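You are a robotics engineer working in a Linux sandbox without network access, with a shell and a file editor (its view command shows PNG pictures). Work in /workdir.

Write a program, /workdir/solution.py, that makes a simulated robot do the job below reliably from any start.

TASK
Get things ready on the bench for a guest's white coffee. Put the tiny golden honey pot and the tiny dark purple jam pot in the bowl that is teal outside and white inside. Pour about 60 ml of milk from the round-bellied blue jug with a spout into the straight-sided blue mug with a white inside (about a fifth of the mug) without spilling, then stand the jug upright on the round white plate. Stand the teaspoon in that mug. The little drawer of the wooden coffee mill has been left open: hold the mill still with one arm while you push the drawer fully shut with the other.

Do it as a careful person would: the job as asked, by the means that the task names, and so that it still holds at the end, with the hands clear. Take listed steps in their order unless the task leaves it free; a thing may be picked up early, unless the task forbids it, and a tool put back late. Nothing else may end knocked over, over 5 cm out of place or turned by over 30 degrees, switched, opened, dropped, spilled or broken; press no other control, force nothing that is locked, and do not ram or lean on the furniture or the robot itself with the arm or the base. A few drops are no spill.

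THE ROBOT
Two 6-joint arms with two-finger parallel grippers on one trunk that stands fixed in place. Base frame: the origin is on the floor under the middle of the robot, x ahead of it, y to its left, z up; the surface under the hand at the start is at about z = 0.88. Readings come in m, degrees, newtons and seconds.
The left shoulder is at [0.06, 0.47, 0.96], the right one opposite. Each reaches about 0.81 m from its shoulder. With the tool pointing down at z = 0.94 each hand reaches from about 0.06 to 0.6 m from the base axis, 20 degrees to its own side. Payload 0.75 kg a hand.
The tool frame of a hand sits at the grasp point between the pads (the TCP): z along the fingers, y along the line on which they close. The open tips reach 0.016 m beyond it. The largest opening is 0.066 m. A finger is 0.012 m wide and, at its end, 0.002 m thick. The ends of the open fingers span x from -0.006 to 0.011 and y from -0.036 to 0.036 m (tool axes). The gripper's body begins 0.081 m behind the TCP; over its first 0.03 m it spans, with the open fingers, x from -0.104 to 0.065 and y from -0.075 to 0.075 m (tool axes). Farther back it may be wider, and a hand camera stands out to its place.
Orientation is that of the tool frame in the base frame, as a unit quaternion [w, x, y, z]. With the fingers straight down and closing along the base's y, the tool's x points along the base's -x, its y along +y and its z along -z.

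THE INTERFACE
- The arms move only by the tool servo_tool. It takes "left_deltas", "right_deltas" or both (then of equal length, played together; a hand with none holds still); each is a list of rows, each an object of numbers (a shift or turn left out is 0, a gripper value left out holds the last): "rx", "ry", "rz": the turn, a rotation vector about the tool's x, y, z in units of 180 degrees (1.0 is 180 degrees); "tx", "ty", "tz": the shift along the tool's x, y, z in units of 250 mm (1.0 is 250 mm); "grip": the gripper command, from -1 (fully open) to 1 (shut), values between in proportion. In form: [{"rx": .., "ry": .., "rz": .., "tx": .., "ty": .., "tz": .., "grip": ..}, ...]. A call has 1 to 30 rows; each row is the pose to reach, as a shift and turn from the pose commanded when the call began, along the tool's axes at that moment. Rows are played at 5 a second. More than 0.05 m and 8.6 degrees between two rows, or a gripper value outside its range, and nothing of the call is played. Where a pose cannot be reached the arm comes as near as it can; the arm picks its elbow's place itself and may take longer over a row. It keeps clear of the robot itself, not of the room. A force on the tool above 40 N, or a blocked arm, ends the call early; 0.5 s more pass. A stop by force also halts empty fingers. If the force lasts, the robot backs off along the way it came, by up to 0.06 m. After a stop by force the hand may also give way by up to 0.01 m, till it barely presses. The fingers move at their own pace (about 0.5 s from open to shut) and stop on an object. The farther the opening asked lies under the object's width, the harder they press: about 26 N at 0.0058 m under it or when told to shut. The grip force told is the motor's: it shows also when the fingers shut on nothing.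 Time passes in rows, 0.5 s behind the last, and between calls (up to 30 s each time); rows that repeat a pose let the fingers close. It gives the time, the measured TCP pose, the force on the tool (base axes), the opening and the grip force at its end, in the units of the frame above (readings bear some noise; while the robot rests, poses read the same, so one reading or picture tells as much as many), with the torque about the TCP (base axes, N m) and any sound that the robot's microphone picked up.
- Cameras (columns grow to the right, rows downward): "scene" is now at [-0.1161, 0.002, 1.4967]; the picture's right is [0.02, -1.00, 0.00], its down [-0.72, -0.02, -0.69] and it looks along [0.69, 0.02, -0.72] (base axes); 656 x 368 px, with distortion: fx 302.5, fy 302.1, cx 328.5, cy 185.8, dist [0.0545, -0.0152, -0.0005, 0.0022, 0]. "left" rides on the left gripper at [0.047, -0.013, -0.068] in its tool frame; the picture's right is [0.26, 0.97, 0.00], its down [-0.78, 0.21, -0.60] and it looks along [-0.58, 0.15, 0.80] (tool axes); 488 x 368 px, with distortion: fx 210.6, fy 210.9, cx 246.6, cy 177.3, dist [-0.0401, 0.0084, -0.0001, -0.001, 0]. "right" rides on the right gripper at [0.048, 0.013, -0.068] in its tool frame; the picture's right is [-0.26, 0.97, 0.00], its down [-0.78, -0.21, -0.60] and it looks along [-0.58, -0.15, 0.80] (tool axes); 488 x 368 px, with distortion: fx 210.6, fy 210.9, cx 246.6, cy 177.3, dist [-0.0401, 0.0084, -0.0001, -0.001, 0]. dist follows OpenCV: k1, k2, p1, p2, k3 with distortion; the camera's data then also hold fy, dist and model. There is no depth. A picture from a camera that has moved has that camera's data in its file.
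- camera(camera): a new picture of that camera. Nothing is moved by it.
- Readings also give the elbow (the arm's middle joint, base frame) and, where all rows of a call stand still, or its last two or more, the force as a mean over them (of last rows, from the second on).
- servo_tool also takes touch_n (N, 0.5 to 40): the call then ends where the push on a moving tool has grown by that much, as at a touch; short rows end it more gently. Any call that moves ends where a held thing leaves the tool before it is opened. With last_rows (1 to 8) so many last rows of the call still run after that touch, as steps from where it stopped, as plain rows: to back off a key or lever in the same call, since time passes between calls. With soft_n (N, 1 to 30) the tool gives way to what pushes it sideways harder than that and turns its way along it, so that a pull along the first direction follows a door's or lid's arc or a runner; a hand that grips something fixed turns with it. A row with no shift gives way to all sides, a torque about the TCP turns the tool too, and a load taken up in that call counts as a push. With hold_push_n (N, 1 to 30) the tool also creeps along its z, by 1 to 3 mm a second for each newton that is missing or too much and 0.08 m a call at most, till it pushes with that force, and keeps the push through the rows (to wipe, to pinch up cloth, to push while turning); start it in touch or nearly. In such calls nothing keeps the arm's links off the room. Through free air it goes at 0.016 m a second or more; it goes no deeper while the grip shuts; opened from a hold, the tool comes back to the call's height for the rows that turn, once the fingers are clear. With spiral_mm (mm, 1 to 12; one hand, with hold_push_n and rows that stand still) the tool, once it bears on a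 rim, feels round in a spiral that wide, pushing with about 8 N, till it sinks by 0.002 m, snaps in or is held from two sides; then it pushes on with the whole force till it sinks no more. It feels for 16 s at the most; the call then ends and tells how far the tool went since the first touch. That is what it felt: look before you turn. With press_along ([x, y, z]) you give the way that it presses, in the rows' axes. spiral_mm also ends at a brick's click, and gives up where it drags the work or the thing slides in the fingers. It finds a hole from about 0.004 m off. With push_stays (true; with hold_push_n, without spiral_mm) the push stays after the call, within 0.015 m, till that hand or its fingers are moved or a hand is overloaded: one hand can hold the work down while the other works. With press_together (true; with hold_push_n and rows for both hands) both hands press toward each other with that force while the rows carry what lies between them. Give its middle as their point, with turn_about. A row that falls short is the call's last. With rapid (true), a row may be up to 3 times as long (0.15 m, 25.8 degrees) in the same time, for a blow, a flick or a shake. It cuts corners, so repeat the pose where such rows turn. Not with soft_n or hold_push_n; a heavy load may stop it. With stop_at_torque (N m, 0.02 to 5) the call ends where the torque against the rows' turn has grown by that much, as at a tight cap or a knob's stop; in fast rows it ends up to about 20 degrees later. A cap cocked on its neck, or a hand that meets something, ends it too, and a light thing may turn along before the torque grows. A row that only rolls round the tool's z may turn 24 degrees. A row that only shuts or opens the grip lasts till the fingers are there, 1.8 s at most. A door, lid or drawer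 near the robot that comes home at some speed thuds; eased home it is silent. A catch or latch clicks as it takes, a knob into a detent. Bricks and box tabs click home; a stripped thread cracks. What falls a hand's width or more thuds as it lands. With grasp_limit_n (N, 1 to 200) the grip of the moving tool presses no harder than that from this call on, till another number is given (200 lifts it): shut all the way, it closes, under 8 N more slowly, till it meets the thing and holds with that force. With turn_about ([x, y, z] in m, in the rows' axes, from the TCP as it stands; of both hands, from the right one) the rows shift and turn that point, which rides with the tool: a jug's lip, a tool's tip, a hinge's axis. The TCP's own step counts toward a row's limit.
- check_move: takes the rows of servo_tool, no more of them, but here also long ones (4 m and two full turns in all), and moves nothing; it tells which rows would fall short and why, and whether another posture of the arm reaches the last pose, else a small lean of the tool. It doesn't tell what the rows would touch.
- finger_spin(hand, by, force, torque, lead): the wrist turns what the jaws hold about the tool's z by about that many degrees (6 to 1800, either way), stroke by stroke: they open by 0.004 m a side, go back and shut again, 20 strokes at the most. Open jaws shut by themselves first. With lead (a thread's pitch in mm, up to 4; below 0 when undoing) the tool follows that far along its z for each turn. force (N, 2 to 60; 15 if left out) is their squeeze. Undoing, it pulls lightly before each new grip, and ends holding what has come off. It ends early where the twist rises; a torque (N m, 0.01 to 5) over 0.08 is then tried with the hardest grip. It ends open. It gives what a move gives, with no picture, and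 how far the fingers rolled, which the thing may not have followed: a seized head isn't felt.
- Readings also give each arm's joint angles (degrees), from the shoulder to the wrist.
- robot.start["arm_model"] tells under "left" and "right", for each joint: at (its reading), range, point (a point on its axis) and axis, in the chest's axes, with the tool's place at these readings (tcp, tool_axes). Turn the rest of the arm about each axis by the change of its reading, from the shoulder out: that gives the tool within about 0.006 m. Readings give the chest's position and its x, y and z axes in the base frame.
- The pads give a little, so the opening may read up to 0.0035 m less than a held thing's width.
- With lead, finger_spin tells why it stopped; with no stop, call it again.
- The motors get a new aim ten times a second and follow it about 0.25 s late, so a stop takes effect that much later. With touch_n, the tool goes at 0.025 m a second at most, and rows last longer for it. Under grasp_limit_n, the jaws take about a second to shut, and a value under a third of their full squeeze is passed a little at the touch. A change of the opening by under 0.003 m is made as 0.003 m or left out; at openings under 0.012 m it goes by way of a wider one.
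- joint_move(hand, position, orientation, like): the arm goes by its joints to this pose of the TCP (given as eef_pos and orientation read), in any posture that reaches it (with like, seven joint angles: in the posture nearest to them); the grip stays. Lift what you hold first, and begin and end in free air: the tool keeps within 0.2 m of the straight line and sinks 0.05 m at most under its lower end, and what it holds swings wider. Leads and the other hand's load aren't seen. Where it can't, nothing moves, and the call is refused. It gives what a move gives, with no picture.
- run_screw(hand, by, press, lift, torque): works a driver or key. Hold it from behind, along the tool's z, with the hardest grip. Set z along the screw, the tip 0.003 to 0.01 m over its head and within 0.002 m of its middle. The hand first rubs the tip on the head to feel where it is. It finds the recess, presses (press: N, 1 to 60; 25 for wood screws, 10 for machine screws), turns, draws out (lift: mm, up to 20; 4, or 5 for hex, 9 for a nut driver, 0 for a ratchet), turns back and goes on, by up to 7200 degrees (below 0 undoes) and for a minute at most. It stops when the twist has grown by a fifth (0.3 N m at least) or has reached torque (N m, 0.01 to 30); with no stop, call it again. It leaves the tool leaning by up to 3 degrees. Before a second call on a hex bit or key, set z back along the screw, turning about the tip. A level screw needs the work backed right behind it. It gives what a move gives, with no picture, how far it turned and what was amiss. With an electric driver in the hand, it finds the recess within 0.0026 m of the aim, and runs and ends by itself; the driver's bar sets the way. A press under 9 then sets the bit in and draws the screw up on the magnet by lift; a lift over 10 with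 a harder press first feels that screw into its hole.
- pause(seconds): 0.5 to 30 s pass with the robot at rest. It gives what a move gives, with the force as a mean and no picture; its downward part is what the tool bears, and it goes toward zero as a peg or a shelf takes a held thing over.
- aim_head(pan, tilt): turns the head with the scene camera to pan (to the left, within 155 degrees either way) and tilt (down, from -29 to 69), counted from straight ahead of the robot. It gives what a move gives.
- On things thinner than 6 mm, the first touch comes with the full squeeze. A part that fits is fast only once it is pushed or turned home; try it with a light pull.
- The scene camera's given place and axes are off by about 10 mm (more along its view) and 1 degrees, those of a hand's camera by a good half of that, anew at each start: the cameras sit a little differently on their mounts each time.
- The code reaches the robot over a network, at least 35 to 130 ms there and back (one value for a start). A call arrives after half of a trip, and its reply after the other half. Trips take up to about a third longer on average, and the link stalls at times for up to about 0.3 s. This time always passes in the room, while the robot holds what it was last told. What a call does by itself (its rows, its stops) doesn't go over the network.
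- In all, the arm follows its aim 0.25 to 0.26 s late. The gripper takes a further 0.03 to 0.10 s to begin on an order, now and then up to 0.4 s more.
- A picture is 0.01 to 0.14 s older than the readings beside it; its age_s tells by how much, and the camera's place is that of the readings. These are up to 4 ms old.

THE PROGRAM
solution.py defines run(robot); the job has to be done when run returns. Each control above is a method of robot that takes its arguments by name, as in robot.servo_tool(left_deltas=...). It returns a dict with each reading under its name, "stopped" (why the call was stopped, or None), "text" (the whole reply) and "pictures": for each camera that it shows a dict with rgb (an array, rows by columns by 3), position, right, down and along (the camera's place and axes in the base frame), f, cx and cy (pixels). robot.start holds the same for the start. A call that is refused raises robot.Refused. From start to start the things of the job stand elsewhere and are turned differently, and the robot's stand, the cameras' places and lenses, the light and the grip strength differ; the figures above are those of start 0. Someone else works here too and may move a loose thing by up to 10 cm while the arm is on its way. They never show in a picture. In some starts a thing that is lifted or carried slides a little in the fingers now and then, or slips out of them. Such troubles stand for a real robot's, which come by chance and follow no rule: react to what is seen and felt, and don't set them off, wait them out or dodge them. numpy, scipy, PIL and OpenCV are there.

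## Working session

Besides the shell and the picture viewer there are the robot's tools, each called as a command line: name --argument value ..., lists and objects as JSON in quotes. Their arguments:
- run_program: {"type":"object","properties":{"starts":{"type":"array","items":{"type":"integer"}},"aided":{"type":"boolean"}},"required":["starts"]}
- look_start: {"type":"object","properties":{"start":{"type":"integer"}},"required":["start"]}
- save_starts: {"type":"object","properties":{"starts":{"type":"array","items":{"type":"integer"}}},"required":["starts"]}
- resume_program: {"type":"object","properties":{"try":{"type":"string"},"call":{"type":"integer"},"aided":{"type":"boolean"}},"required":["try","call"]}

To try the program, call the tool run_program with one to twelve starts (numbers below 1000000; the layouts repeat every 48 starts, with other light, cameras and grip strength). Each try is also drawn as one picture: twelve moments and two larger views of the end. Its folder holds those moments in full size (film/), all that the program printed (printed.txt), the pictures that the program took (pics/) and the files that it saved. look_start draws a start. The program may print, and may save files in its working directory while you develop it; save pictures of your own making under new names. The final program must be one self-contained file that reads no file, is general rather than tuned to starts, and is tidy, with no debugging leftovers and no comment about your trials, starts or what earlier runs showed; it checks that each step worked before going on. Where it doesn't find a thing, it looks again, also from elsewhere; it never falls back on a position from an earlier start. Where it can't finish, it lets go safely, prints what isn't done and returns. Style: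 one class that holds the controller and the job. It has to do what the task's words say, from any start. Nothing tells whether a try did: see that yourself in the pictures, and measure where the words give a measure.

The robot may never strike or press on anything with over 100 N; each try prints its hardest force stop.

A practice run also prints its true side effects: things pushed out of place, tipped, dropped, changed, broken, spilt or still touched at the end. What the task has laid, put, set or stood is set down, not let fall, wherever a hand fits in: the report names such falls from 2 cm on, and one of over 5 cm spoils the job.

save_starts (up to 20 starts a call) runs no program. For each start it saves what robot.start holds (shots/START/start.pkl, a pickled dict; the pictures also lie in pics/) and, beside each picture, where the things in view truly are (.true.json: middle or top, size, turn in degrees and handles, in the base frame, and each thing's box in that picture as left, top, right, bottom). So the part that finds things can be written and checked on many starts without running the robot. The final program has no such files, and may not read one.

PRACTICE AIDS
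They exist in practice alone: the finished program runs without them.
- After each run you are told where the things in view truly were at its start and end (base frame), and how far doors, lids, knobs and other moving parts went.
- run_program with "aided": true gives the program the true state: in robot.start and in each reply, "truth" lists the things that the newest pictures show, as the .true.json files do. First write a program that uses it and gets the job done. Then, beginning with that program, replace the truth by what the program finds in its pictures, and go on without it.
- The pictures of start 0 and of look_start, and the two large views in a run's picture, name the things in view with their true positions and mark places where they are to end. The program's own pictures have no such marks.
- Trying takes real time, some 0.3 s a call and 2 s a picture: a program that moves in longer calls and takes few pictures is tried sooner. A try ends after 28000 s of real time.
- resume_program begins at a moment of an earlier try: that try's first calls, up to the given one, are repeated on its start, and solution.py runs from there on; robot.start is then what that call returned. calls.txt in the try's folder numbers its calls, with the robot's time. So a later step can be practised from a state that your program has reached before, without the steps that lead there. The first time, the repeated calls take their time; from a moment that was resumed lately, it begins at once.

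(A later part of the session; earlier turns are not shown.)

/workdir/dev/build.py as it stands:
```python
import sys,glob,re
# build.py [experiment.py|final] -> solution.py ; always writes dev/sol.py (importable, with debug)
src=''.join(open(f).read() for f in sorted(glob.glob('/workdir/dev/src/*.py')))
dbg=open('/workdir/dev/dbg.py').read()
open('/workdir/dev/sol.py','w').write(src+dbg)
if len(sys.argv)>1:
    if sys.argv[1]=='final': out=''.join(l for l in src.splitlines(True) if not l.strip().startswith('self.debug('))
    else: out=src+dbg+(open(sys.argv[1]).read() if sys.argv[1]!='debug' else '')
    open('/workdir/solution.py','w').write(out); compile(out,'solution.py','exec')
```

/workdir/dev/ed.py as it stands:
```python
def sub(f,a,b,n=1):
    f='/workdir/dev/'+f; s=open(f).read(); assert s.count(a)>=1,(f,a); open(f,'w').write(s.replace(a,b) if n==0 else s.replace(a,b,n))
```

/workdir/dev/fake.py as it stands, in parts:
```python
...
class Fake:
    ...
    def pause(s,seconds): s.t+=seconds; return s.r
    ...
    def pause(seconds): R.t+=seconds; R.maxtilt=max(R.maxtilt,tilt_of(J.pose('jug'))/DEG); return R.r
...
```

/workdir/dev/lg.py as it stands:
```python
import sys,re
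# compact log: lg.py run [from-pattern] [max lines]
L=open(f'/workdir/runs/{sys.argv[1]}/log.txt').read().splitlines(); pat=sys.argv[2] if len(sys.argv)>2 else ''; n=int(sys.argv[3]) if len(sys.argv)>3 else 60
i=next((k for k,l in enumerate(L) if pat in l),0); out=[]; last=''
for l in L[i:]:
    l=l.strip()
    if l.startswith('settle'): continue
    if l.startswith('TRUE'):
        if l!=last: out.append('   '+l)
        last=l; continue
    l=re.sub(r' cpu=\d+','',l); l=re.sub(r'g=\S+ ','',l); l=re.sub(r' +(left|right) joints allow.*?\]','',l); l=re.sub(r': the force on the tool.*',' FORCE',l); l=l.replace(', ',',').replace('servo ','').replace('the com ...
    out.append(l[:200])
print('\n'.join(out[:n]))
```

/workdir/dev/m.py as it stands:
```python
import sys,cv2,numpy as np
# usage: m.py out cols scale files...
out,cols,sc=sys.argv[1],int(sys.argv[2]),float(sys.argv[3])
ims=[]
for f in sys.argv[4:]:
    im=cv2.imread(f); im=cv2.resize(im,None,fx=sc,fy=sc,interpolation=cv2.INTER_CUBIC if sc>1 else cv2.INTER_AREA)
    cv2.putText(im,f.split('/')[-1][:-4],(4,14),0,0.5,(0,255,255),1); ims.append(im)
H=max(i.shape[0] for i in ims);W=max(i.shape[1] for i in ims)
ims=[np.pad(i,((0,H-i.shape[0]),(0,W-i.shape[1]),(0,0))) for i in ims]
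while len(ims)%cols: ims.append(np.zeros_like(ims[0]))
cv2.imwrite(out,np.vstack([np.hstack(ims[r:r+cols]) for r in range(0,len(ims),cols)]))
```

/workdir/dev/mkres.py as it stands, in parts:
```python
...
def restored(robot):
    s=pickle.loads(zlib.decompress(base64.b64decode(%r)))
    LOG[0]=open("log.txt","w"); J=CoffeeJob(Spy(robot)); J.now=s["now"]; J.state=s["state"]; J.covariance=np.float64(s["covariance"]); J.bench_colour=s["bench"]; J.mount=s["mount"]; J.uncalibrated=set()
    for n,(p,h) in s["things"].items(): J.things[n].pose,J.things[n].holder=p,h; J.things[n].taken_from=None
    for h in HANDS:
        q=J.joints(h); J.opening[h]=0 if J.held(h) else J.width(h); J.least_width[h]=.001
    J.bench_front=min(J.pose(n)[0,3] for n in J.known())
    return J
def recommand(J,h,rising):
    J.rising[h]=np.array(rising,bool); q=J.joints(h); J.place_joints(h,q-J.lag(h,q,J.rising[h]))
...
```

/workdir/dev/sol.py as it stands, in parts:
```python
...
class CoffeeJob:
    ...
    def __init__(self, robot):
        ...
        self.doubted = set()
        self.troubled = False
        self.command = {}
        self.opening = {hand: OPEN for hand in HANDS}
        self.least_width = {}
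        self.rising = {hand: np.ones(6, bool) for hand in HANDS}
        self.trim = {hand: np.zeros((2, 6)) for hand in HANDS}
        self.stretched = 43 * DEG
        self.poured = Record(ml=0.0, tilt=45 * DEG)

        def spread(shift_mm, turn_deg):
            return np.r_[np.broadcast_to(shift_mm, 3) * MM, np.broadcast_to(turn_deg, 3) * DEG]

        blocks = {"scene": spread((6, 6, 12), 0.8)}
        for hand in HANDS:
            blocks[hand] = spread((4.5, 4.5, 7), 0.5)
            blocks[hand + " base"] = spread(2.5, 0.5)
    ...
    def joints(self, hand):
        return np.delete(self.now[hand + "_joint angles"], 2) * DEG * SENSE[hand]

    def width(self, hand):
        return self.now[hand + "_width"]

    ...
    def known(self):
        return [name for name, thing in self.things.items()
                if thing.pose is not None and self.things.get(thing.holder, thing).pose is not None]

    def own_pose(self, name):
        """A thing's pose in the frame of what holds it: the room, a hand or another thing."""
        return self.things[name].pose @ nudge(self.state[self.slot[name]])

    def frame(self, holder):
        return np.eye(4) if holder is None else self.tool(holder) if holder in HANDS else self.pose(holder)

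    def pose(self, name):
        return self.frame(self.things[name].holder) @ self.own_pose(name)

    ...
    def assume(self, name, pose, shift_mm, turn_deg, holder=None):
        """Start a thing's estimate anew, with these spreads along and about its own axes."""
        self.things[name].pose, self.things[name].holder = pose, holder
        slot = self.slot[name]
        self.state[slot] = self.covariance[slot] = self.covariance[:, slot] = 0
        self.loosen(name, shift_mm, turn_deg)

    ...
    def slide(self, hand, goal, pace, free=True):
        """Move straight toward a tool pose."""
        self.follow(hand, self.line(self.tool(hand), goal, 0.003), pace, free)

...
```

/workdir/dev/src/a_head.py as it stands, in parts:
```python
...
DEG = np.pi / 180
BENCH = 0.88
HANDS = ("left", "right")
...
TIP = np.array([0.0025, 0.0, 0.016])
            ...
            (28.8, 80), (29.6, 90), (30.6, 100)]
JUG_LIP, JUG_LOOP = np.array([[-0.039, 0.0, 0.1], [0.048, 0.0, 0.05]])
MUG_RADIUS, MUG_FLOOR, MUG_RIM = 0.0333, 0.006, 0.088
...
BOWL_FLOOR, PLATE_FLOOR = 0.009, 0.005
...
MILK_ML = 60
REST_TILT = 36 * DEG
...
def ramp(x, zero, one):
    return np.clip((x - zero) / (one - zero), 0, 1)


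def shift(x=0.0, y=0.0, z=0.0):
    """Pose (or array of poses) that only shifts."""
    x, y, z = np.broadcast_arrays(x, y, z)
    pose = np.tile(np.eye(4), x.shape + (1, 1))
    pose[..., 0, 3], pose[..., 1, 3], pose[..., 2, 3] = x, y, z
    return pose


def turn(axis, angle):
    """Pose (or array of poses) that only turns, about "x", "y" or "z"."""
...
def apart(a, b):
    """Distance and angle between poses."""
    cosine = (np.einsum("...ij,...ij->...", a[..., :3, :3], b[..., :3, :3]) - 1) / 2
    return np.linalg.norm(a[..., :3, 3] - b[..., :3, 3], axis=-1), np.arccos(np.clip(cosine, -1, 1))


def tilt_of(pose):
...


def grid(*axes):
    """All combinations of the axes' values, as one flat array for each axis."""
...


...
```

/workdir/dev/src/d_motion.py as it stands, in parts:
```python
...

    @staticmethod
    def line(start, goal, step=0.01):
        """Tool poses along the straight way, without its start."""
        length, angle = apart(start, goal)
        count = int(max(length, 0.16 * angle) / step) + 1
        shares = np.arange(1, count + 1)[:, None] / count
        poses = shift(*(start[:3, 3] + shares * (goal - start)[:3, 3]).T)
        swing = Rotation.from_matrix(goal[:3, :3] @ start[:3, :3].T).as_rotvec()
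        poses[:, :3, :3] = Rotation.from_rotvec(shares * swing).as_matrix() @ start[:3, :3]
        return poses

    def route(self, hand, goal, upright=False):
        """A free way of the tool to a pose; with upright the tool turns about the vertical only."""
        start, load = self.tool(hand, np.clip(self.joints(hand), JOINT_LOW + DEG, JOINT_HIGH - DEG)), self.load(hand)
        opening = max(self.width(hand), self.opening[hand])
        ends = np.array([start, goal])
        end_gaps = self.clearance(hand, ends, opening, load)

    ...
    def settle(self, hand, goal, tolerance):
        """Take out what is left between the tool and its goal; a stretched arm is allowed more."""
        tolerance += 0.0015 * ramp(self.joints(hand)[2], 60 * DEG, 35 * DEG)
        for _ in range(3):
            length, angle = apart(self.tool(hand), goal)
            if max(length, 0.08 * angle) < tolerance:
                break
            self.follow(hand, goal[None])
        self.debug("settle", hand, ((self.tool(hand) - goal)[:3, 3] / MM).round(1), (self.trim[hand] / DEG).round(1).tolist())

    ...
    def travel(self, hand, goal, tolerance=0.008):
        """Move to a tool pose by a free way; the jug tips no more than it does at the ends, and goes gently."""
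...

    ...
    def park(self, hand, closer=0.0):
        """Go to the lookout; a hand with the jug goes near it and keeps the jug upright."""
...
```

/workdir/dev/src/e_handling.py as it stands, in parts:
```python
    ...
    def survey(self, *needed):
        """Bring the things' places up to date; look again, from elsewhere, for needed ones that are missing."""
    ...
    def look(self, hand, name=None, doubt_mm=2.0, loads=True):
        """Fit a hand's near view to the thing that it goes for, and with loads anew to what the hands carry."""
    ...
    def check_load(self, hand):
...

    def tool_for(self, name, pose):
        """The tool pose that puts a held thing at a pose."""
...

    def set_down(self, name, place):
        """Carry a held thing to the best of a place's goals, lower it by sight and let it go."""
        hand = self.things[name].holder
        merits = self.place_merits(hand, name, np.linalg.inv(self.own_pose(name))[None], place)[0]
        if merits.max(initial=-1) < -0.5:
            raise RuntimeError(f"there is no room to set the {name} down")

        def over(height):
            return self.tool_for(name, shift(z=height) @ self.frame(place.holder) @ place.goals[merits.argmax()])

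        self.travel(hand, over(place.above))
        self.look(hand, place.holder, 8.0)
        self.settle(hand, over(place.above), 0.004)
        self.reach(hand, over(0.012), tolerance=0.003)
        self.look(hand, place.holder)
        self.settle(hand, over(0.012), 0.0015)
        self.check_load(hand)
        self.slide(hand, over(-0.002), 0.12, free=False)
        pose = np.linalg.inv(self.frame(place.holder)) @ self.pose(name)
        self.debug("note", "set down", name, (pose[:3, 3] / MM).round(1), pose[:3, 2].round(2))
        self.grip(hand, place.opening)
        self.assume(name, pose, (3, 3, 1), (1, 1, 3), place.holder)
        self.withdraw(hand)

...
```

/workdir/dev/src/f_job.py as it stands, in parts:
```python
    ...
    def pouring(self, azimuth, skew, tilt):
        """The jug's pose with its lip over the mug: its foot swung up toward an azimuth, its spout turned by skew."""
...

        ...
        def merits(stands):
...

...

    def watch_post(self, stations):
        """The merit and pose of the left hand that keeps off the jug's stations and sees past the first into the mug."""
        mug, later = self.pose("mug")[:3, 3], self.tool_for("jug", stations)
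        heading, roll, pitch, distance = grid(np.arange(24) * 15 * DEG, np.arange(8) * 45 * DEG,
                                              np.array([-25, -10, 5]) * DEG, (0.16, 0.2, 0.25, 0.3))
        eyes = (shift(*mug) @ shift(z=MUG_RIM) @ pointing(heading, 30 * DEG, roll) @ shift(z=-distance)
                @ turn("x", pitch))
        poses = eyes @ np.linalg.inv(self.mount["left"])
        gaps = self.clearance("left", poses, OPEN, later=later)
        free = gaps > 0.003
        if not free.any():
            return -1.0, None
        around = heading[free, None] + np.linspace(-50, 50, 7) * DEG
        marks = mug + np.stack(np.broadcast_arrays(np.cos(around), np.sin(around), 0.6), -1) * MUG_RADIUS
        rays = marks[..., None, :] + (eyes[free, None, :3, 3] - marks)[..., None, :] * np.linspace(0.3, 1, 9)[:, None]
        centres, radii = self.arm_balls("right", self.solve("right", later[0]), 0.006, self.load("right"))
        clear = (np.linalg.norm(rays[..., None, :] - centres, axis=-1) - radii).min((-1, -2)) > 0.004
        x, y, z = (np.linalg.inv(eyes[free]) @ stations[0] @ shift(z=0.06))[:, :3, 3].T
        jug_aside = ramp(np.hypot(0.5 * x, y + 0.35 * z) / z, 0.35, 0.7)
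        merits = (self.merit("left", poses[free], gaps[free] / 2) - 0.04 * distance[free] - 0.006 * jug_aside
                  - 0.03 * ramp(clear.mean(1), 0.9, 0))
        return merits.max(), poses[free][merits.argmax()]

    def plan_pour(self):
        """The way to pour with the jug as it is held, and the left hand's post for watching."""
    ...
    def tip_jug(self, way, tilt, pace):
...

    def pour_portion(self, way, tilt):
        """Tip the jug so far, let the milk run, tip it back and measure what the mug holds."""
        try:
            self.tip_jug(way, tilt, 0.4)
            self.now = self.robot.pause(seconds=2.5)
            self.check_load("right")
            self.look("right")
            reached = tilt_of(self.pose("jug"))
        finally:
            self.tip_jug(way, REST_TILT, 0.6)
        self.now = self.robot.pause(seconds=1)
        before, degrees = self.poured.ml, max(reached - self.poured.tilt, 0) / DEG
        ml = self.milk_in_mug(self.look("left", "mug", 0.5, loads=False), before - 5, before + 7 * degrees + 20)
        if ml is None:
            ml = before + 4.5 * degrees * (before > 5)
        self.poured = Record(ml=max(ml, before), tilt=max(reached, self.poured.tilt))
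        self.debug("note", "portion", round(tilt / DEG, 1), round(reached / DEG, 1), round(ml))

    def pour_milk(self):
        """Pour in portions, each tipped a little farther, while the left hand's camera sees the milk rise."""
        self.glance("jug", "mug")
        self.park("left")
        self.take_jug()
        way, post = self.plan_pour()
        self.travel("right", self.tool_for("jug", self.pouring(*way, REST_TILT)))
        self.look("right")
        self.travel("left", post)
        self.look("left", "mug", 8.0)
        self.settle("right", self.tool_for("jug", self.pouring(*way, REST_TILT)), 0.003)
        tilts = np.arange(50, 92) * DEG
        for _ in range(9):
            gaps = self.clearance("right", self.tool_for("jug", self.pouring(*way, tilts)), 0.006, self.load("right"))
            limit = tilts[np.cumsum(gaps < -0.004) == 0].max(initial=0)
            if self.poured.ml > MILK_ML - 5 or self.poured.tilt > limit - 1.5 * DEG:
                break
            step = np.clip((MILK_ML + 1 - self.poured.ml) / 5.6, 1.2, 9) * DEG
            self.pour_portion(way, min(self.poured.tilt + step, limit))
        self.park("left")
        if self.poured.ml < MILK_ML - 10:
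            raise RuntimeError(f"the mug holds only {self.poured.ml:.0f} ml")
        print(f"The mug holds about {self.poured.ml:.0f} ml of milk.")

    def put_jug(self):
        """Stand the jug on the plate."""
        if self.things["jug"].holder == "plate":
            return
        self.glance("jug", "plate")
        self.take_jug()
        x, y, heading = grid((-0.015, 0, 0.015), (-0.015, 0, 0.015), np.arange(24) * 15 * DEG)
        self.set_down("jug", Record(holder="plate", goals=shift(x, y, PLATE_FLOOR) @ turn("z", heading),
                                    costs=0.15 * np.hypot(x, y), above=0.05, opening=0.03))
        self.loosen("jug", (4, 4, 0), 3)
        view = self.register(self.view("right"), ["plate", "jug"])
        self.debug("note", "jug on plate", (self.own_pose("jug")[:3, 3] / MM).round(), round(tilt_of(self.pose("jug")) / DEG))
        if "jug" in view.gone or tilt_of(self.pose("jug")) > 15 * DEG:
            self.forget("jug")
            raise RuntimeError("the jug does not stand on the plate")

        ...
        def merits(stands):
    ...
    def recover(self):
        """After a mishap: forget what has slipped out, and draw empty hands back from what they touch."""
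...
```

```bash
cd /workdir/dev; cat > /tmp/e1.py <<'EOF'
from ed import sub
# settle at bench contact
sub('src/d_motion.py','''        """Take out what is left between the tool and its goal; a stretched arm is allowed more."""
        tolerance += 0.0015 * ramp(self.joints(hand)[2], 60 * DEG, 35 * DEG)
        for _ in range(3):
            length, angle = apart(self.tool(hand), goal)
''','''        """Take out what is left between the tool and its goal, unless the bench holds the fingertips up."""
        tolerance += 0.0015 * ramp(self.joints(hand)[2], 60 * DEG, 35 * DEG)
        for _ in range(3):
            tool = self.tool(hand)
            if self.now[hand + "_ft_force"][2] > 14 and (tool @ shift(*TIP))[2, 3] < BENCH + 0.008:
                goal = shift(z=max(tool[2, 3] - goal[2, 3], 0)) @ goal
            length, angle = apart(tool, goal)
''')
# portions
sub('src/a_head.py','self.poured = Record(ml=0.0, tilt=45 * DEG)','self.poured = Record(ml=0.0, last=0.0, tilt=46 * DEG)')
sub('src/f_job.py','self.poured = Record(ml=max(ml, before), tilt=max(reached, self.poured.tilt))',
 'self.poured = Record(ml=max(ml, before), last=max(ml - before, 0), tilt=max(reached, self.poured.tilt))')
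sub('src/f_job.py','''        for _ in range(9):
            gaps''','''        for _ in range(12):
            gaps''')
sub('src/f_job.py','''            step = np.clip((MILK_ML + 1 - self.poured.ml) / 5.6, 1.2, 9) * DEG
''','''            step = np.clip((MILK_ML - self.poured.ml - 0.3 * self.poured.last) / 6.5, 0.3, 7.5) * DEG
''')
sub('src/f_job.py','''        """Pour in portions, each tipped a little farther, while the left hand's camera sees the milk rise."""
''','''        """Pour in portions while the left hand's camera sees the milk rise.

        Each portion tips the jug farther by what is missing, less the tail that the last one left to run.
        """
''')
sub('src/f_job.py','''        finally:
            self.tip_jug(way, REST_TILT, 0.6)
''','''        finally:
            self.tip_jug(way, min(REST_TILT, tilt_of(self.pose("jug"))), 0.6)
''')
# swung jug
sub('src/e_handling.py','''        """Carry a held thing to the best of a place's goals, lower it by sight and let it go."""
''','''        """Carry a held thing to the best of a place's goals, lower it by sight and let it go.

        With a drag, the last of the way down leads that far along the thing's x.
        """
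''')
sub('src/e_handling.py','def set_down(self, name, place):','def set_down(self, name, place, drag=0.0):')
sub('src/e_handling.py','''            return self.tool_for(name, shift(z=height) @ self.frame(place.holder) @ place.goals[merits.argmax()])
''','''            goal = self.frame(place.holder) @ place.goals[merits.argmax()] @ shift(drag * (0.5 - ramp(height, 0, 0.02)))
            return self.tool_for(name, shift(z=height) @ goal)
''')
sub('src/f_job.py','''    def watch_post(self, stations):''','''    @staticmethod
    def plate_place():
        x, y, heading = grid((-0.015, 0, 0.015), (-0.015, 0, 0.015), np.arange(24) * 15 * DEG)
        return Record(holder="plate", goals=shift(x, y, PLATE_FLOOR) @ turn("z", heading),
                      costs=0.15 * np.hypot(x, y), above=0.05, opening=0.03)

    def check_jug(self):
        """Look at the held jug. If it has slid and swung down from the fingertips, roll it upright on the plate."""
        self.check_load("right")
        if "jug" in self.look("right").gone and self.width("right") > 0.01:
            self.assume("jug", self.own_pose("jug") @ shift(*-JUG_SLIDE), 0, 0, holder="right")
            self.park("left")
            self.set_down("jug", self.plate_place(), drag=0.07)
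            self.assume("jug", self.pose("jug"), (15, 15, 1), (0.5, 0.5, 15))
            raise RuntimeError("the jug slid in the fingers and was set down")

    def watch_post(self, stations):''')
sub('src/a_head.py','JUG_LIP, JUG_LOOP = np.array([[-0.039, 0.0, 0.1], [0.048, 0.0, 0.05]])','JUG_LIP, JUG_LOOP, JUG_SLIDE = np.array([[-0.039, 0.0, 0.1], [0.048, 0.0, 0.05], [0.025, 0.0, 0.026]])')
sub('src/f_job.py','''        self.look("right")
        self.travel("left", post)''','''        self.check_jug()
        self.travel("left", post)''')
sub('src/f_job.py','''        self.now = self.robot.pause(seconds=1)
        before,''','''        self.now = self.robot.pause(seconds=1)
        before,''')
sub('src/f_job.py','''            self.pour_portion(way, min(self.poured.tilt + step, limit))
''','''            self.pour_portion(way, min(self.poured.tilt + step, limit))
            self.check_jug()
''')
sub('src/f_job.py','''        x, y, heading = grid((-0.015, 0, 0.015), (-0.015, 0, 0.015), np.arange(24) * 15 * DEG)
        self.set_down("jug", Record(holder="plate", goals=shift(x, y, PLATE_FLOOR) @ turn("z", heading),
                                    costs=0.15 * np.hypot(x, y), above=0.05, opening=0.03))
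        self.loosen''','''        self.set_down("jug", self.plate_place())
        self.loosen''')
EOF
python3 /tmp/e1.py; cat > x_swing.py <<'EOF'
def run(robot):
    J=restored(robot); h="right"
    for k in HANDS: recommand(J,k,[0,0,0,1,1,1])
    J.things["jug"].taken_from=J.pose("jug")[:3,3]
    J.things["honey"].holder="bowl"
    way,post=J.plan_pour()
    J.travel("right", J.tool_for("jug", J.pouring(*way, REST_TILT)))
    try: J.check_jug()
    except RuntimeError as e: print(e)
    J.recover(); J.survey()
    print(J.known(), J.things["jug"].pose is not None and J.pose("jug")[:3,3])
EOF
sed -i '/J.things\["honey"\]/d' x_swing.py; python3 build.py; python3 mkres.py 021_start138 32 x_swing.py; grep -n "^ *6[4-8]\b" ../runs/021_start138/calls.txt | cut -c1-120
```

```text
call 66 time 68.3
64:64 67.1 s servo_tool
65:65 68.3 s servo_tool
66:66 68.4 s camera
67:67 73.9 s servo_tool
68:68 73.9 s cameraTraceback (most recent call last):
  File "/tmp/e1.py", line 1, in <module>
    from ed import sub
ModuleNotFoundError: No module named 'ed'
```

```bash
cd /workdir/dev; cp /tmp/e1.py e1.py && python3 e1.py && rm e1.py; python3 build.py; python3 mkres.py 021_start138 32 x_swing.py
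```

```text
call 66 time 68.3Traceback (most recent call last):
  File "/workdir/dev/e1.py", line 16, in <module>
    sub('src/a_head.py','self.poured = Record(ml=0.0, tilt=45 * DEG)','self.poured = Record(ml=0.0, last=0.0, tilt=46 * DEG)')
    ~~~^^^^^^^^^^^^^^^^^^^^^^^^^^^^^^^^^^^^^^^^^^^^^^^^^^^^^^^^^^^^^^^^^^^^^^^^^^^^^^^^^^^^^^^^^^^^^^^^^^^^^^^^^^^^^^^^^^^^^^^
  File "/workdir/dev/ed.py", line 2, in sub
    f='/workdir/dev/'+f; s=open(f).read(); assert s.count(a)>=1,(f,a); open(f,'w').write(s.replace(a,b) if n==0 else s.replace(a,b,n))
                                                  ^^^^^^^^^^^^^
AssertionError: ('/workdir/dev/src/a_head.py', 'self.poured = Record(ml=0.0, tilt=45 * DEG)')
```

resume_program --try "021_start138" --call 66

```text
start 138: the program crashed; ended at 76 s after 3 calls; force stops 0; side effects: milk jug tipped; spilled 134 ml or g; milk jug is still touched; something was spilt; picture: runs/033_start138/film.png
truly, at the start (base frame, m): small honey pot middle [0.355, 0.187, 0.9], turned 73.0 degrees; bowl top [0.486, 0.419, 0.887], turned 179.0 degrees; small jam pot middle [0.467, 0.308, 0.9], turned 94.0 degrees; milk jug middle [0.358, 0.011, 0.93], turned -106.0 degrees; blue mug middle [0.461, -0.13, 0.924], turned 180.0 degrees; plate top [0.46, -0.31, 0.885], turned 0.0 degrees; coffee mill middle [0.591, 0.072, 0.978], turned -152.0 degrees; coffee mill drawer middle [0.558, 0.134, 0.921], slid to 0.06 (shut 0.0, open 0.075); teaspoon middle [0.37, -0.15, 0.887], turned -90.0 degrees; coffee mill crank middle [0.538, 0.044, 1.101], turned to 0.0 degrees (shut 0.0, open 360.0); plate middle [0.46, -0.31, 0.891], turned 0.0 degrees; teal breakfast bowl middle [0.486, 0.419, 0.911], turned 179.0 degrees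; orange half middle [0.631, 0.238, 0.912], turned 8.0 degrees
truly, at the end (base frame, m): small honey pot middle [0.472, 0.433, 0.908], turned 148.0 degrees; bowl top [0.486, 0.419, 0.887], turned 179.0 degrees; small jam pot middle [0.501, 0.403, 0.91], turned 138.0 degrees; milk jug middle [0.563, -0.244, 0.99], turned 142.0 degrees; blue mug middle [0.461, -0.13, 0.924], turned 180.0 degrees; plate top [0.46, -0.31, 0.885], turned 0.0 degrees; coffee mill middle [0.591, 0.072, 0.978], turned -152.0 degrees; coffee mill drawer middle [0.558, 0.134, 0.921], slid to 0.06 (shut 0.0, open 0.075); teaspoon middle [0.37, -0.15, 0.887], turned -90.0 degrees; lettuce leaf middle [0.628, -0.22, 0.894], turned -89.0 degrees; lettuce leaf middle [0.627, -0.128, 0.894], turned -92.0 degrees; plate middle [0.46, -0.31, 0.891], turned 0.0 degrees; tray of washed lettuce middle [0.665, -0.22, 0.892], turned -90.0 degrees; lettuce leaf middle [0.629, -0.313, 0.893], turned -90.0 degrees; lettuce leaf middle [0.702, -0.22, 0.892], turned -85.0 degrees; lettuce leaf middle [0.702, -0.128, 0.892], turned -82.0 degrees
truly, parts that move: coffee mill drawer slides from 0 (shut) to 75 (open) mm: 60 at the start, 60 to 60 on the way, 60 at the end; coffee mill crank turns from 0 (shut) to 360 (open) degrees: 0 at the start, 0 to 0 on the way, 0 at the end
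Traceback (most recent call last):
  File "solution.py", line 1834, in run
    try: J.check_jug()
         ^^^^^^^^^^^
AttributeError: 'CoffeeJob' object has no attribute 'check_jug'
```

```bash
cd /workdir/dev; python3 - <<'EOF'
s=open('/tmp/e1.py').read()
i=s.index('# settle at bench contact'); j=s.index('# portions')
s=s[:i]+s[j:]
s=s.replace("sub('src/a_head.py','self.poured","sub('src/b_state.py','self.poured")
open('e1.py','w').write(s)
EOF
python3 e1.py && rm e1.py && python3 build.py && python3 mkres.py 021_start138 32 x_swing.py && grep -c check_jug ../solution.py
```

```text
call 66 time 68.3
4
```

resume_program --try "021_start138" --call 66

```text
start 138: the program crashed; ended at 74 s after 4 calls; force stops 0; side effects: milk jug tipped; spilled 80 ml or g; something was spilt; picture: runs/034_start138/film.png
truly, at the start (base frame, m): small honey pot middle [0.355, 0.187, 0.9], turned 73.0 degrees; bowl top [0.486, 0.419, 0.887], turned 179.0 degrees; small jam pot middle [0.467, 0.308, 0.9], turned 94.0 degrees; milk jug middle [0.358, 0.011, 0.93], turned -106.0 degrees; blue mug middle [0.461, -0.13, 0.924], turned 180.0 degrees; plate top [0.46, -0.31, 0.885], turned 0.0 degrees; coffee mill middle [0.591, 0.072, 0.978], turned -152.0 degrees; coffee mill drawer middle [0.558, 0.134, 0.921], slid to 0.06 (shut 0.0, open 0.075); teaspoon middle [0.37, -0.15, 0.887], turned -90.0 degrees; coffee mill crank middle [0.538, 0.044, 1.101], turned to 0.0 degrees (shut 0.0, open 360.0); plate middle [0.46, -0.31, 0.891], turned 0.0 degrees; teal breakfast bowl middle [0.486, 0.419, 0.911], turned 179.0 degrees; orange half middle [0.631, 0.238, 0.912], turned 8.0 degrees
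truly, at the end (base frame, m): small honey pot middle [0.472, 0.433, 0.908], turned 148.0 degrees; bowl top [0.486, 0.419, 0.887], turned 179.0 degrees; small jam pot middle [0.501, 0.403, 0.91], turned 138.0 degrees; milk jug middle [0.369, -0.143, 0.929], turned -52.0 degrees; blue mug middle [0.462, -0.13, 0.924], turned -180.0 degrees; plate top [0.46, -0.31, 0.885], turned 0.0 degrees; coffee mill middle [0.591, 0.072, 0.978], turned -152.0 degrees; coffee mill drawer middle [0.558, 0.134, 0.921], slid to 0.06 (shut 0.0, open 0.075); teaspoon middle [0.38, -0.151, 0.887], turned -102.0 degrees; mug top [0.48, -0.13, 0.886], turned -180.0 degrees; coffee mill crank middle [0.538, 0.044, 1.101], turned to 0.0 degrees (shut 0.0, open 360.0); plate middle [0.46, -0.31, 0.891], turned 0.0 degrees; lettuce leaf middle [0.627, -0.128, 0.894], turned -92.0 degrees; lettuce leaf middle [0.628, -0.22, 0.894], turned -89.0 degrees; teal breakfast bowl middle [0.486, 0.419, 0.911], turned 179.0 degrees; tray of washed lettuce middle [0.665, -0.22, 0.892], turned -90.0 degrees
truly, parts that move: coffee mill drawer slides from 0 (shut) to 75 (open) mm: 60 at the start, 60 to 60 on the way, 60 at the end; coffee mill crank turns from 0 (shut) to 360 (open) degrees: 0 at the start, 0 to 0 on the way, 0 at the end
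Traceback (most recent call last):
  File "solution.py", line 1855, in run
    J.travel("right", J.tool_for("jug", J.pouring(*way, REST_TILT)))
    ~~~~~~~~^^^^^^^^^^^^^^^^^^^^^^^^^^^^^^^^^^^^^^^^^^^^^^^^^^^^^^^^
  File "solution.py", line 1094, in travel
    self.follow(hand, self.route(hand, goal, upright=load == "jug"), {None: 1.0, "jug": 0.5}.get(load, 0.75))
    ~~~~~~~~~~~^^^^^^^^^^^^^^^^^^^^^^^^^^^^^^^^^^^^^^^^^^^^^^^^^^^^^^^^^^^^^^^^^^^^^^^^^^^^^^^^^^^^^^^^^^^^^^
  File "solution.py", line 1052, in follow
    self.lead(hand, wanted, pace / (1 + stops))
    ~~~~~~~~~^^^^^^^^^^^^^^^^^^^^^^^^^^^^^^^^^^
  File "solution.py", line 1043, in lead
    self.play(hand, np.array([np.interp(marks, efforts, joint) for joint in commands.T]).T)
    ~~~~~~~~~^^^^^^^^^^^^^^^^^^^^^^^^^^^^^^^^^^^^^^^^^^^^^^^^^^^^^^^^^^^^^^^^^^^^^^^^^^^^^^
  File "solution.py", line 1003, in play
    raise RuntimeError(f"the {hand} arm was {stopped.split(';')[0]}")
RuntimeError: the right arm was stopped in row 8 (right hand): the held thing left the tool
```

```bash
cd /workdir/dev; cat > x_swing.py <<'EOF'
def run(robot):
    J=restored(robot); h="right"
    for k in HANDS: recommand(J,k,[0,0,0,1,1,1])
    J.things["jug"].taken_from=J.pose("jug")[:3,3]
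    way,post=J.plan_pour()
    try:
        J.slide(h,shift(z=.08)@J.tool(h),.15)
        J.travel("right", J.tool_for("jug", J.pouring(*way, REST_TILT)))
        J.check_jug()
    except RuntimeError as e: print(e)
    J.recover(); J.survey()
    print(J.known(), J.things["jug"].pose is not None and J.pose("jug")[:3,3])
EOF
python3 mkres.py 021_start138 32 x_swing.py
```

```text
call 66 time 68.3
```

resume_program --try "021_start138" --call 66

```text
start 138: the program ran to its end; ended at 84 s after 9 calls; force stops 0; side effects: milk jug tipped; spilled 133 ml or g; milk jug is still touched; something was spilt; picture: runs/035_start138/film.png
truly, at the start (base frame, m): small honey pot middle [0.355, 0.187, 0.9], turned 73.0 degrees; bowl top [0.486, 0.419, 0.887], turned 179.0 degrees; small jam pot middle [0.467, 0.308, 0.9], turned 94.0 degrees; milk jug middle [0.358, 0.011, 0.93], turned -106.0 degrees; blue mug middle [0.461, -0.13, 0.924], turned 180.0 degrees; plate top [0.46, -0.31, 0.885], turned 0.0 degrees; coffee mill middle [0.591, 0.072, 0.978], turned -152.0 degrees; coffee mill drawer middle [0.558, 0.134, 0.921], slid to 0.06 (shut 0.0, open 0.075); teaspoon middle [0.37, -0.15, 0.887], turned -90.0 degrees; coffee mill crank middle [0.538, 0.044, 1.101], turned to 0.0 degrees (shut 0.0, open 360.0); plate middle [0.46, -0.31, 0.891], turned 0.0 degrees; teal breakfast bowl middle [0.486, 0.419, 0.911], turned 179.0 degrees; orange half middle [0.631, 0.238, 0.912], turned 8.0 degrees
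truly, at the end (base frame, m): small honey pot middle [0.472, 0.433, 0.908], turned 148.0 degrees; bowl top [0.486, 0.419, 0.887], turned 179.0 degrees; small jam pot middle [0.501, 0.403, 0.91], turned 138.0 degrees; milk jug middle [0.345, -0.384, 0.991], turned -29.0 degrees; blue mug middle [0.461, -0.13, 0.924], turned 180.0 degrees; plate top [0.46, -0.31, 0.885], turned 0.0 degrees; coffee mill middle [0.591, 0.072, 0.978], turned -152.0 degrees; coffee mill drawer middle [0.558, 0.134, 0.921], slid to 0.06 (shut 0.0, open 0.075); teaspoon middle [0.37, -0.15, 0.887], turned -90.0 degrees; mug top [0.48, -0.13, 0.886], turned 180.0 degrees; plate middle [0.46, -0.31, 0.891], turned 0.0 degrees; lettuce leaf middle [0.629, -0.313, 0.893], turned -90.0 degrees; teal breakfast bowl middle [0.486, 0.419, 0.911], turned 179.0 degrees; lettuce leaf middle [0.628, -0.22, 0.894], turned -89.0 degrees; tray of washed lettuce middle [0.665, -0.22, 0.892], turned -90.0 degrees; lettuce leaf middle [0.702, -0.311, 0.893], turned -82.0 degrees
truly, parts that move: coffee mill drawer slides from 0 (shut) to 75 (open) mm: 60 at the start, 60 to 60 on the way, 60 at the end; coffee mill crank turns from 0 (shut) to 360 (open) degrees: 0 at the start, 0 to 0 on the way, 0 at the end
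['plate', 'bowl', 'mug', 'jug', 'mill', 'drawer', 'honey', 'jam', 'spoon'] [ 0.30270124 -0.35664064  0.97920251]
```

```bash
cd /workdir; python3 dev/lg.py 035_start138 "" 30 | cut -c1-170; ls runs/035_start138; python3 dev/m.py /tmp/a.png 2 0.6 runs/035_start138/ov_*
```

```text
#1 joint l n=0 t=69.2 p=[0.2647,0.3647,1.1727] w=0.0659 F=[1.3,-0.5,-9.3] q=[17,-29,97,12,99,-45]
#2 joint r n=0 t=70.0 p=[0.3482,-0.0102,0.9736] w=0.0089 F=[-1.6,-1.7,-10.2] q=[56,24,76,6,59,-17]
t=70.0 pour plan 0.0079 [320. -16.] [ 0.45  -0.018  1.149]
#3 r n=14 t=73.7 p=[0.3505,-0.0114,1.0469] w=0.0123 F=[-14.9,-21.0,-12.7] q=[56,23,62,5,74,-16]
#4 r n=21 t=78.6 p=[0.5346,-0.2041,1.0431] w=0.0123 F=[6.0,3.7,6.2] q=[34,32,48,-13,89,-91]
[1] t=78.6 right plate:0.40
#6 l n=1 t=79.5 p=[0.2641,0.365,1.1751] w=0.0659 F=[3.6,-1.8,-0.9] q=[17,-30,97,12,99,-45]
#7 r n=16 t=83.3 p=[0.3361,-0.3776,1.0485] w=0.0123 F=[15.9,4.5,1.6] q=[10,-3,98,13,101,-138]
[2] t=83.3 scene bowl:0.79 drawer:0.78 jug:0.40 mill:0.82 mug:0.87 plate:0.80 spoon:0.62
[3] t=83.3 scene
[4] t=83.3 left bowl:0.51 mill:0.73 mug:0.84 plate:0.97
[5] t=83.3 scene
[6] t=83.3 left bowl:0.50 mill:0.73 mug:0.84 plate:0.97
[7] t=83.3 scene drawer:0.76 mill:0.82
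[8] t=83.3 left mill:0.73
places plate=[ 461. -313.]/-0 bowl=[490. 417.]/-0 mu481. -134.]/179 ju303. -357.]/-30 mill=[594.  70.]/-152 drawer=[567. 120.]/-152 honey=[477. 431.]/75 jam=[507. 399.]/4
calls.txt
clutter.png
film
film.png
log.txt
ov_001_right.jpg
ov_002_scene.jpg
ov_003_scene.jpg
ov_004_left.jpg
ov_005_scene.jpg
ov_006_left.jpg
ov_007_scene.jpg
ov_008_left.jpg
pics
printed.txt
solution.py
```

View /tmp/a.png

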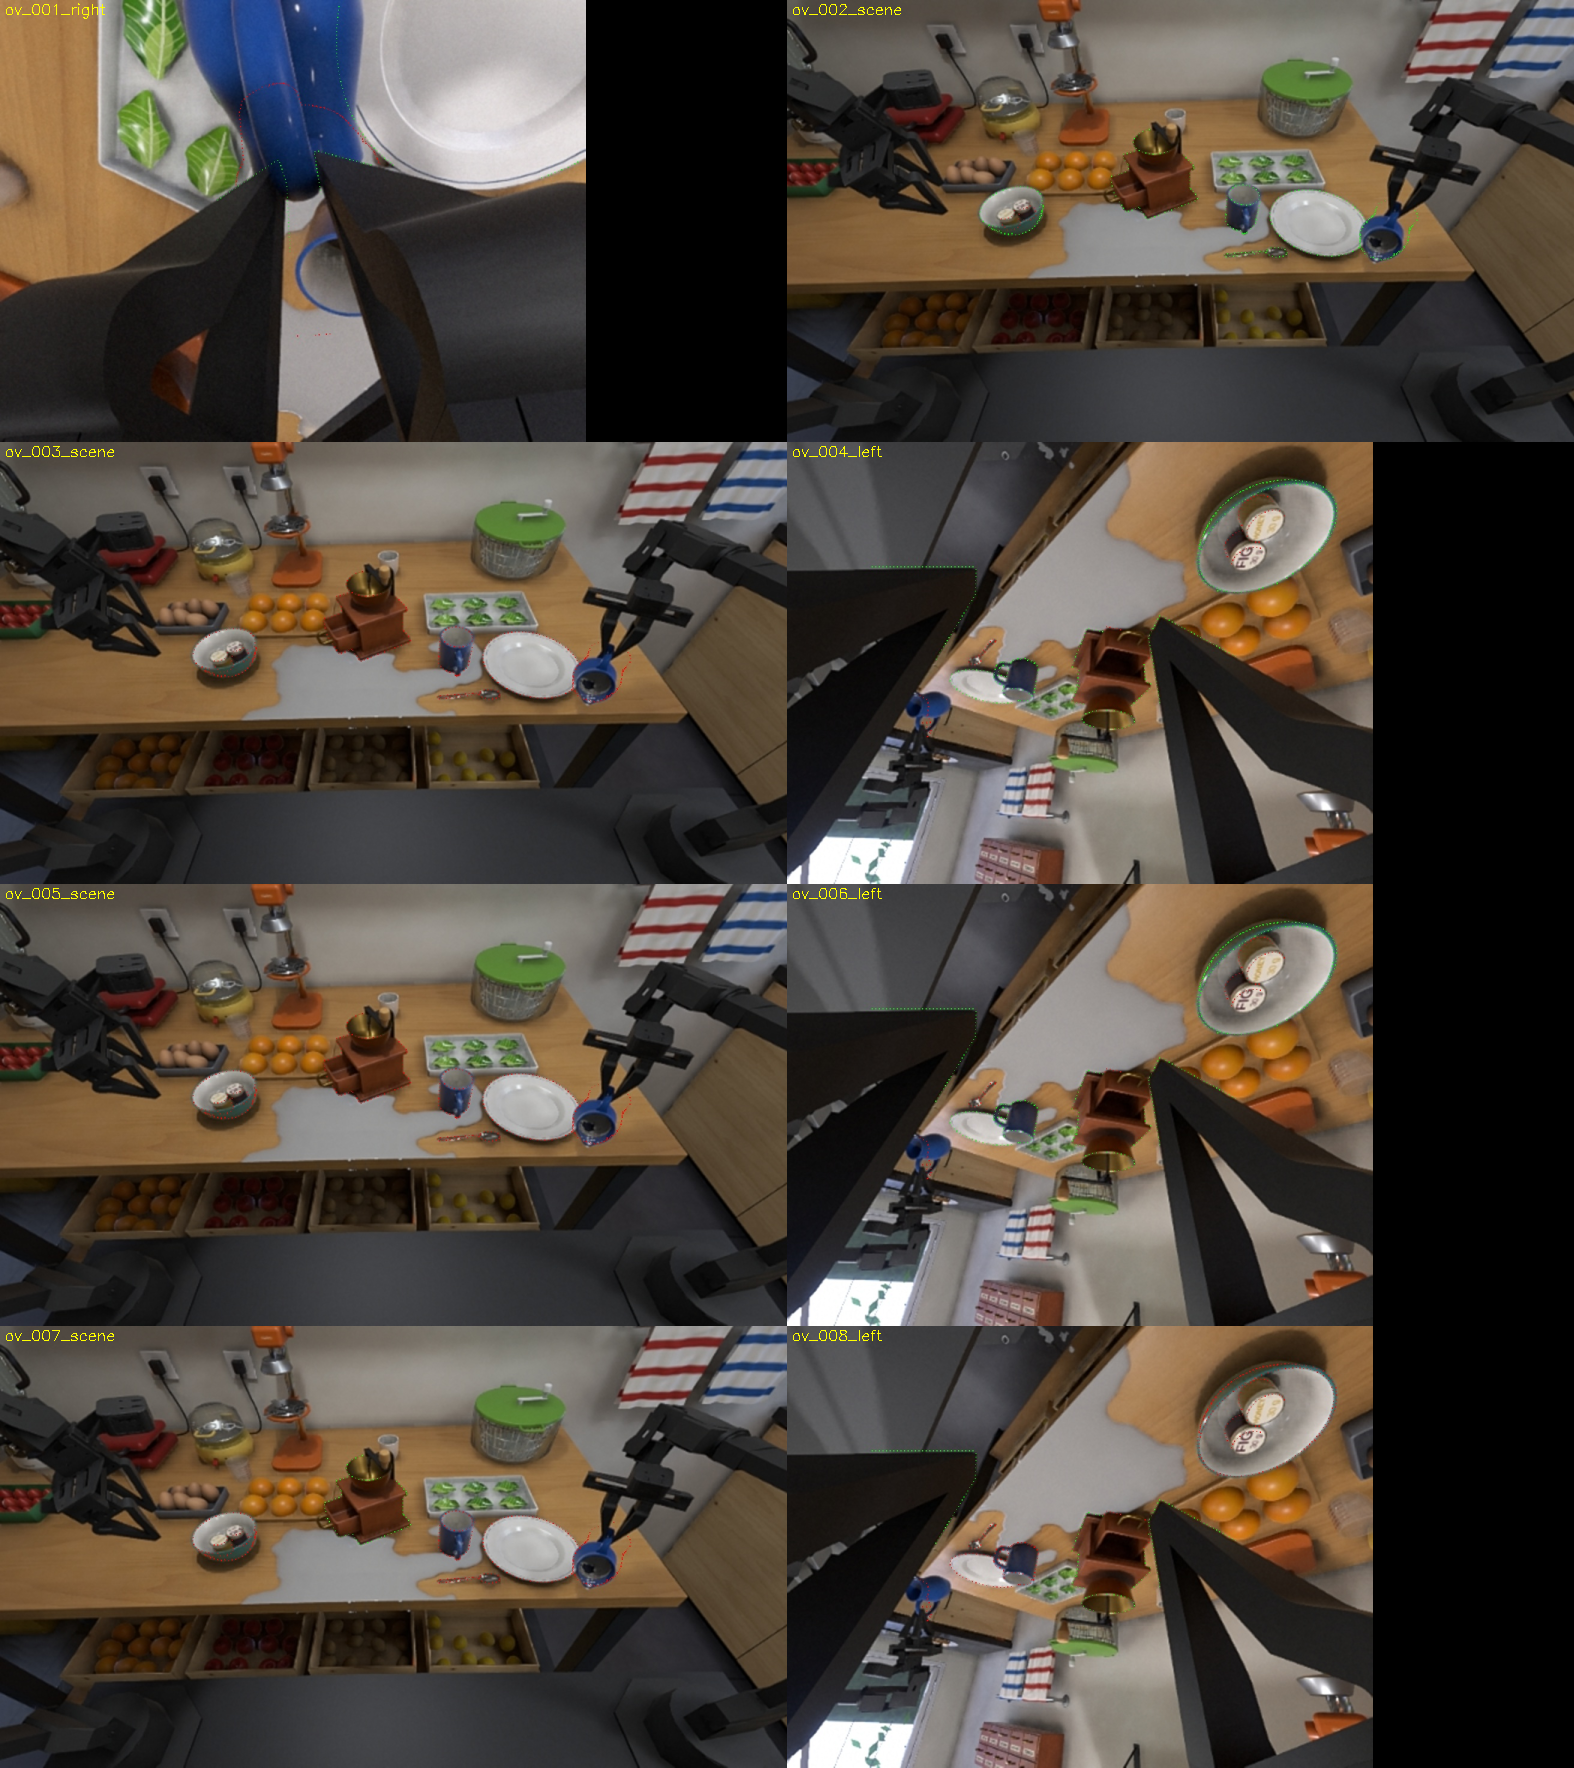

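```bash
cd /workdir/dev; python3 - <<'EOF'
from ed import sub
sub('src/f_job.py','''if "jug" in self.look("right").gone and self.width("right") > 0.01:''','''if self.look("right").seen.get("jug", 0) < 0.7 and self.width("right") > 0.0105:''')
EOF
python3 build.py; python3 mkres.py 021_start138 32 x_swing.py; cd ..; for f in runs/01[3-9]*/log.txt runs/02[01]*/log.txt; do awk -v f=$f '/gripped jug 0.00/{on=1} /set down jug/{on=0} on&&/servo r/{match($0,/w=[0-9.]+/); w=substr($0,RSTART+2,RLENGTH-2)+0; if(w>m)m=w} END{if(m)printf "%s:%.1f ", substr(f,6,12), m*1000}' $f; done
```

```text
call 66 time 68.3
013_start0/l:6.2 013_start23/:9.5 013_start29/:6.9 013_start37/:5.9 016_start103:25.6 016_start106:6.2 016_start66/:6.2 016_start71/:7.0 016_start85/:6.1 016_start90/:9.0 016_start95/:5.9 016_start99/:7.0 021_start108:7.5 021_start114:6.0 021_start133:6.2 021_start138:65.9 021_start140:7.2 021_start147:7.6 021_start154:8.2 021_start173:6.7 
```

resume_program --try "021_start138" --call 66

```text
start 138: the program ran to its end; ended at 98 s after 23 calls; force stops 0; side effects: milk jug tipped; spilled 133 ml or g; something was spilt; picture: runs/036_start138/film.png
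truly, at the start (base frame, m): small honey pot middle [0.355, 0.187, 0.9], turned 73.0 degrees; bowl top [0.486, 0.419, 0.887], turned 179.0 degrees; small jam pot middle [0.467, 0.308, 0.9], turned 94.0 degrees; milk jug middle [0.358, 0.011, 0.93], turned -106.0 degrees; blue mug middle [0.461, -0.13, 0.924], turned 180.0 degrees; plate top [0.46, -0.31, 0.885], turned 0.0 degrees; coffee mill middle [0.591, 0.072, 0.978], turned -152.0 degrees; coffee mill drawer middle [0.558, 0.134, 0.921], slid to 0.06 (shut 0.0, open 0.075); teaspoon middle [0.37, -0.15, 0.887], turned -90.0 degrees; coffee mill crank middle [0.538, 0.044, 1.101], turned to 0.0 degrees (shut 0.0, open 360.0); plate middle [0.46, -0.31, 0.891], turned 0.0 degrees; teal breakfast bowl middle [0.486, 0.419, 0.911], turned 179.0 degrees; orange half middle [0.631, 0.238, 0.912], turned 8.0 degrees
truly, at the end (base frame, m): small honey pot middle [0.472, 0.433, 0.908], turned 148.0 degrees; bowl top [0.486, 0.419, 0.887], turned 179.0 degrees; small jam pot middle [0.501, 0.403, 0.91], turned 138.0 degrees; milk jug middle [0.534, -0.436, 0.939], turned -90.0 degrees; blue mug middle [0.461, -0.13, 0.924], turned 180.0 degrees; plate top [0.46, -0.31, 0.885], turned 0.0 degrees; coffee mill middle [0.591, 0.072, 0.978], turned -152.0 degrees; coffee mill drawer middle [0.558, 0.134, 0.921], slid to 0.06 (shut 0.0, open 0.075); teaspoon middle [0.37, -0.15, 0.887], turned -90.0 degrees; mug top [0.48, -0.13, 0.886], turned 180.0 degrees; plate middle [0.46, -0.31, 0.891], turned 0.0 degrees; teal breakfast bowl middle [0.486, 0.419, 0.911], turned 179.0 degrees; coffee mill crank middle [0.538, 0.044, 1.101], turned to 0.0 degrees (shut 0.0, open 360.0)
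truly, parts that move: coffee mill drawer slides from 0 (shut) to 75 (open) mm: 60 at the start, 60 to 60 on the way, 60 at the end; coffee mill crank turns from 0 (shut) to 360 (open) degrees: 0 at the start, 0 to 0 on the way, 0 at the end
the jug slid in the fingers and was set down
['plate', 'bowl', 'mug', 'jug', 'mill', 'drawer', 'honey', 'jam', 'spoon'] [ 0.54131802 -0.43559242  0.88002681]
```

```bash
cd /workdir; python3 dev/lg.py 036_start138 "" 34 | cut -c1-130; ls runs/036_start138/film; python3 dev/m.py /tmp/a.png 3 0.45 runs/036_start138/ov_00[2-4]* $(ls runs/036_start138/film/* | tail -6)
```

```text
#1 joint l n=0 t=69.2 p=[0.2647,0.3647,1.1727] w=0.0659 F=[1.3,-0.5,-9.4] q=[17,-29,97,12,99,-45]
#2 joint r n=0 t=70.0 p=[0.3481,-0.0103,0.9735] w=0.0089 F=[-1.8,-2.0,-10.3] q=[56,24,76,6,59,-17]
t=70.0 pour plan 0.0079 [320. -16.] [ 0.45  -0.018  1.149]
#3 r n=14 t=73.7 p=[0.3504,-0.0119,1.0465] w=0.0123 F=[-14.6,-20.9,-12.6] q=[56,23,63,5,74,-15]
#4 r n=21 t=78.6 p=[0.5338,-0.2041,1.0394] w=0.0123 F=[-6.4,-4.6,-2.0] q=[34,32,48,-13,89,-91]
[1] t=78.6 right  GONE plate
#6 l n=1 t=79.6 p=[0.264,0.365,1.1752] w=0.0659 F=[3.7,-1.8,-0.8] q=[17,-30,97,12,99,-45]
#7 r n=12 t=82.6 p=[0.4756,-0.3352,1.0303] w=0.0123 F=[23.2,4.7,1.0] q=[9,20,72,19,96,-108]
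[2] t=82.6 right
#9 r n=3 t=83.9 p=[0.4864,-0.3542,1.006] w=0.0125 F=[2.2,3.7,17.7] q=[6,20,75,20,91,-113]
#10 r n=1 t=84.7 p=[0.4853,-0.3539,1.0048] w=0.0123 F=[-15.0,7.4,19.6] q=[6,21,75,20,92,-113]
#11 r n=1 t=85.5 p=[0.4896,-0.3699,0.9857] w=0.0089 F=[-15.8,-0.8,17.9] q=[5,23,75,18,92,-114]
#12 r n=2 t=86.5 p=[0.4902,-0.3587,0.9964] w=0.0087 F=[20.6,1.9,4.0] q=[6,22,75,19,91,-113]
[3] t=86.5 right
#14 r n=1 t=87.4 p=[0.4891,-0.3633,0.9843] w=0.0087 F=[-9.8,1.9,10.3] q=[6,23,75,18,92,-113]
#15 r n=1 t=88.2 p=[0.4884,-0.3614,0.9944] w=0.0086 F=[18.3,3.1,1.8] q=[6,22,75,19,92,-113]
#16 r n=11 t=91.0 p=[0.5139,-0.4006,0.9771] w=0.0086 F=[-22.5,1.0,-3.0] q=[1,27,70,18,93,-117]
t=91.0 set down jug [ 21.8 -34.2   0.6] [-0.    0.01  1.  ]
#17 r n=1 t=92.0 p=[0.5153,-0.4039,0.976] w=0.0296 F=[-9.2,-0.8,0.6] q=[1,27,69,17,93,-117]
#18 r n=6 t=93.8 p=[0.5326,-0.4284,1.0359] w=0.0296 F=[-27.3,2.6,-10.7] q=[-2,32,50,18,108,-115]
#19 r n=10 t=96.4 p=[0.272,-0.3606,1.1687] w=0.0296 F=[10.2,1.2,8.4] q=[18,-29,98,10,96,-39]
#20 r n=1 t=97.4 p=[0.2705,-0.3601,1.1682] w=0.0655 F=[8.0,1.1,5.6] q=[19,-29,98,10,96,-38]
[4] t=97.4 scene bowl:0.80 drawer:0.83 mill:0.84 mug:0.84 plate:0.74 spoon:0.59 GONE jug
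[5] t=97.4 scene jug:0.40
[6] t=97.4 left bowl:0.55 mill:0.75 mug:0.84 plate:0.86 GONE jug
[7] t=97.4 right bowl:0.74 drawer:0.92 mill:0.71 mug:0.97 plate:0.71 spoon:0.93 GONE jug
[8] t=97.4 scene jug:0.48
[9] t=97.4 left jug:0.59
[10] t=97.4 right  GONE jug
[11] t=97.4 scene
[12] t=97.4 left bowl:0.54 jug:0.58 mill:0.73 mug:0.86 plate:0.94
[13] t=97.4 right bowl:0.73 drawer:0.92 mill:0.71 mug:0.97 plate:0.71 spoon:0.93 GONE jug
[14] t=97.4 scene drawer:0.83 mill:0.84
[15] t=97.4 left mill:0.73
00_68s.png
01_74s.png
02_74s.png
03_80s.png
04_85s.png
05_85s.png
06_91s.png
07_91s.png
08_96s.png
09_97s.png
10_97s.png
11_98s.png
```

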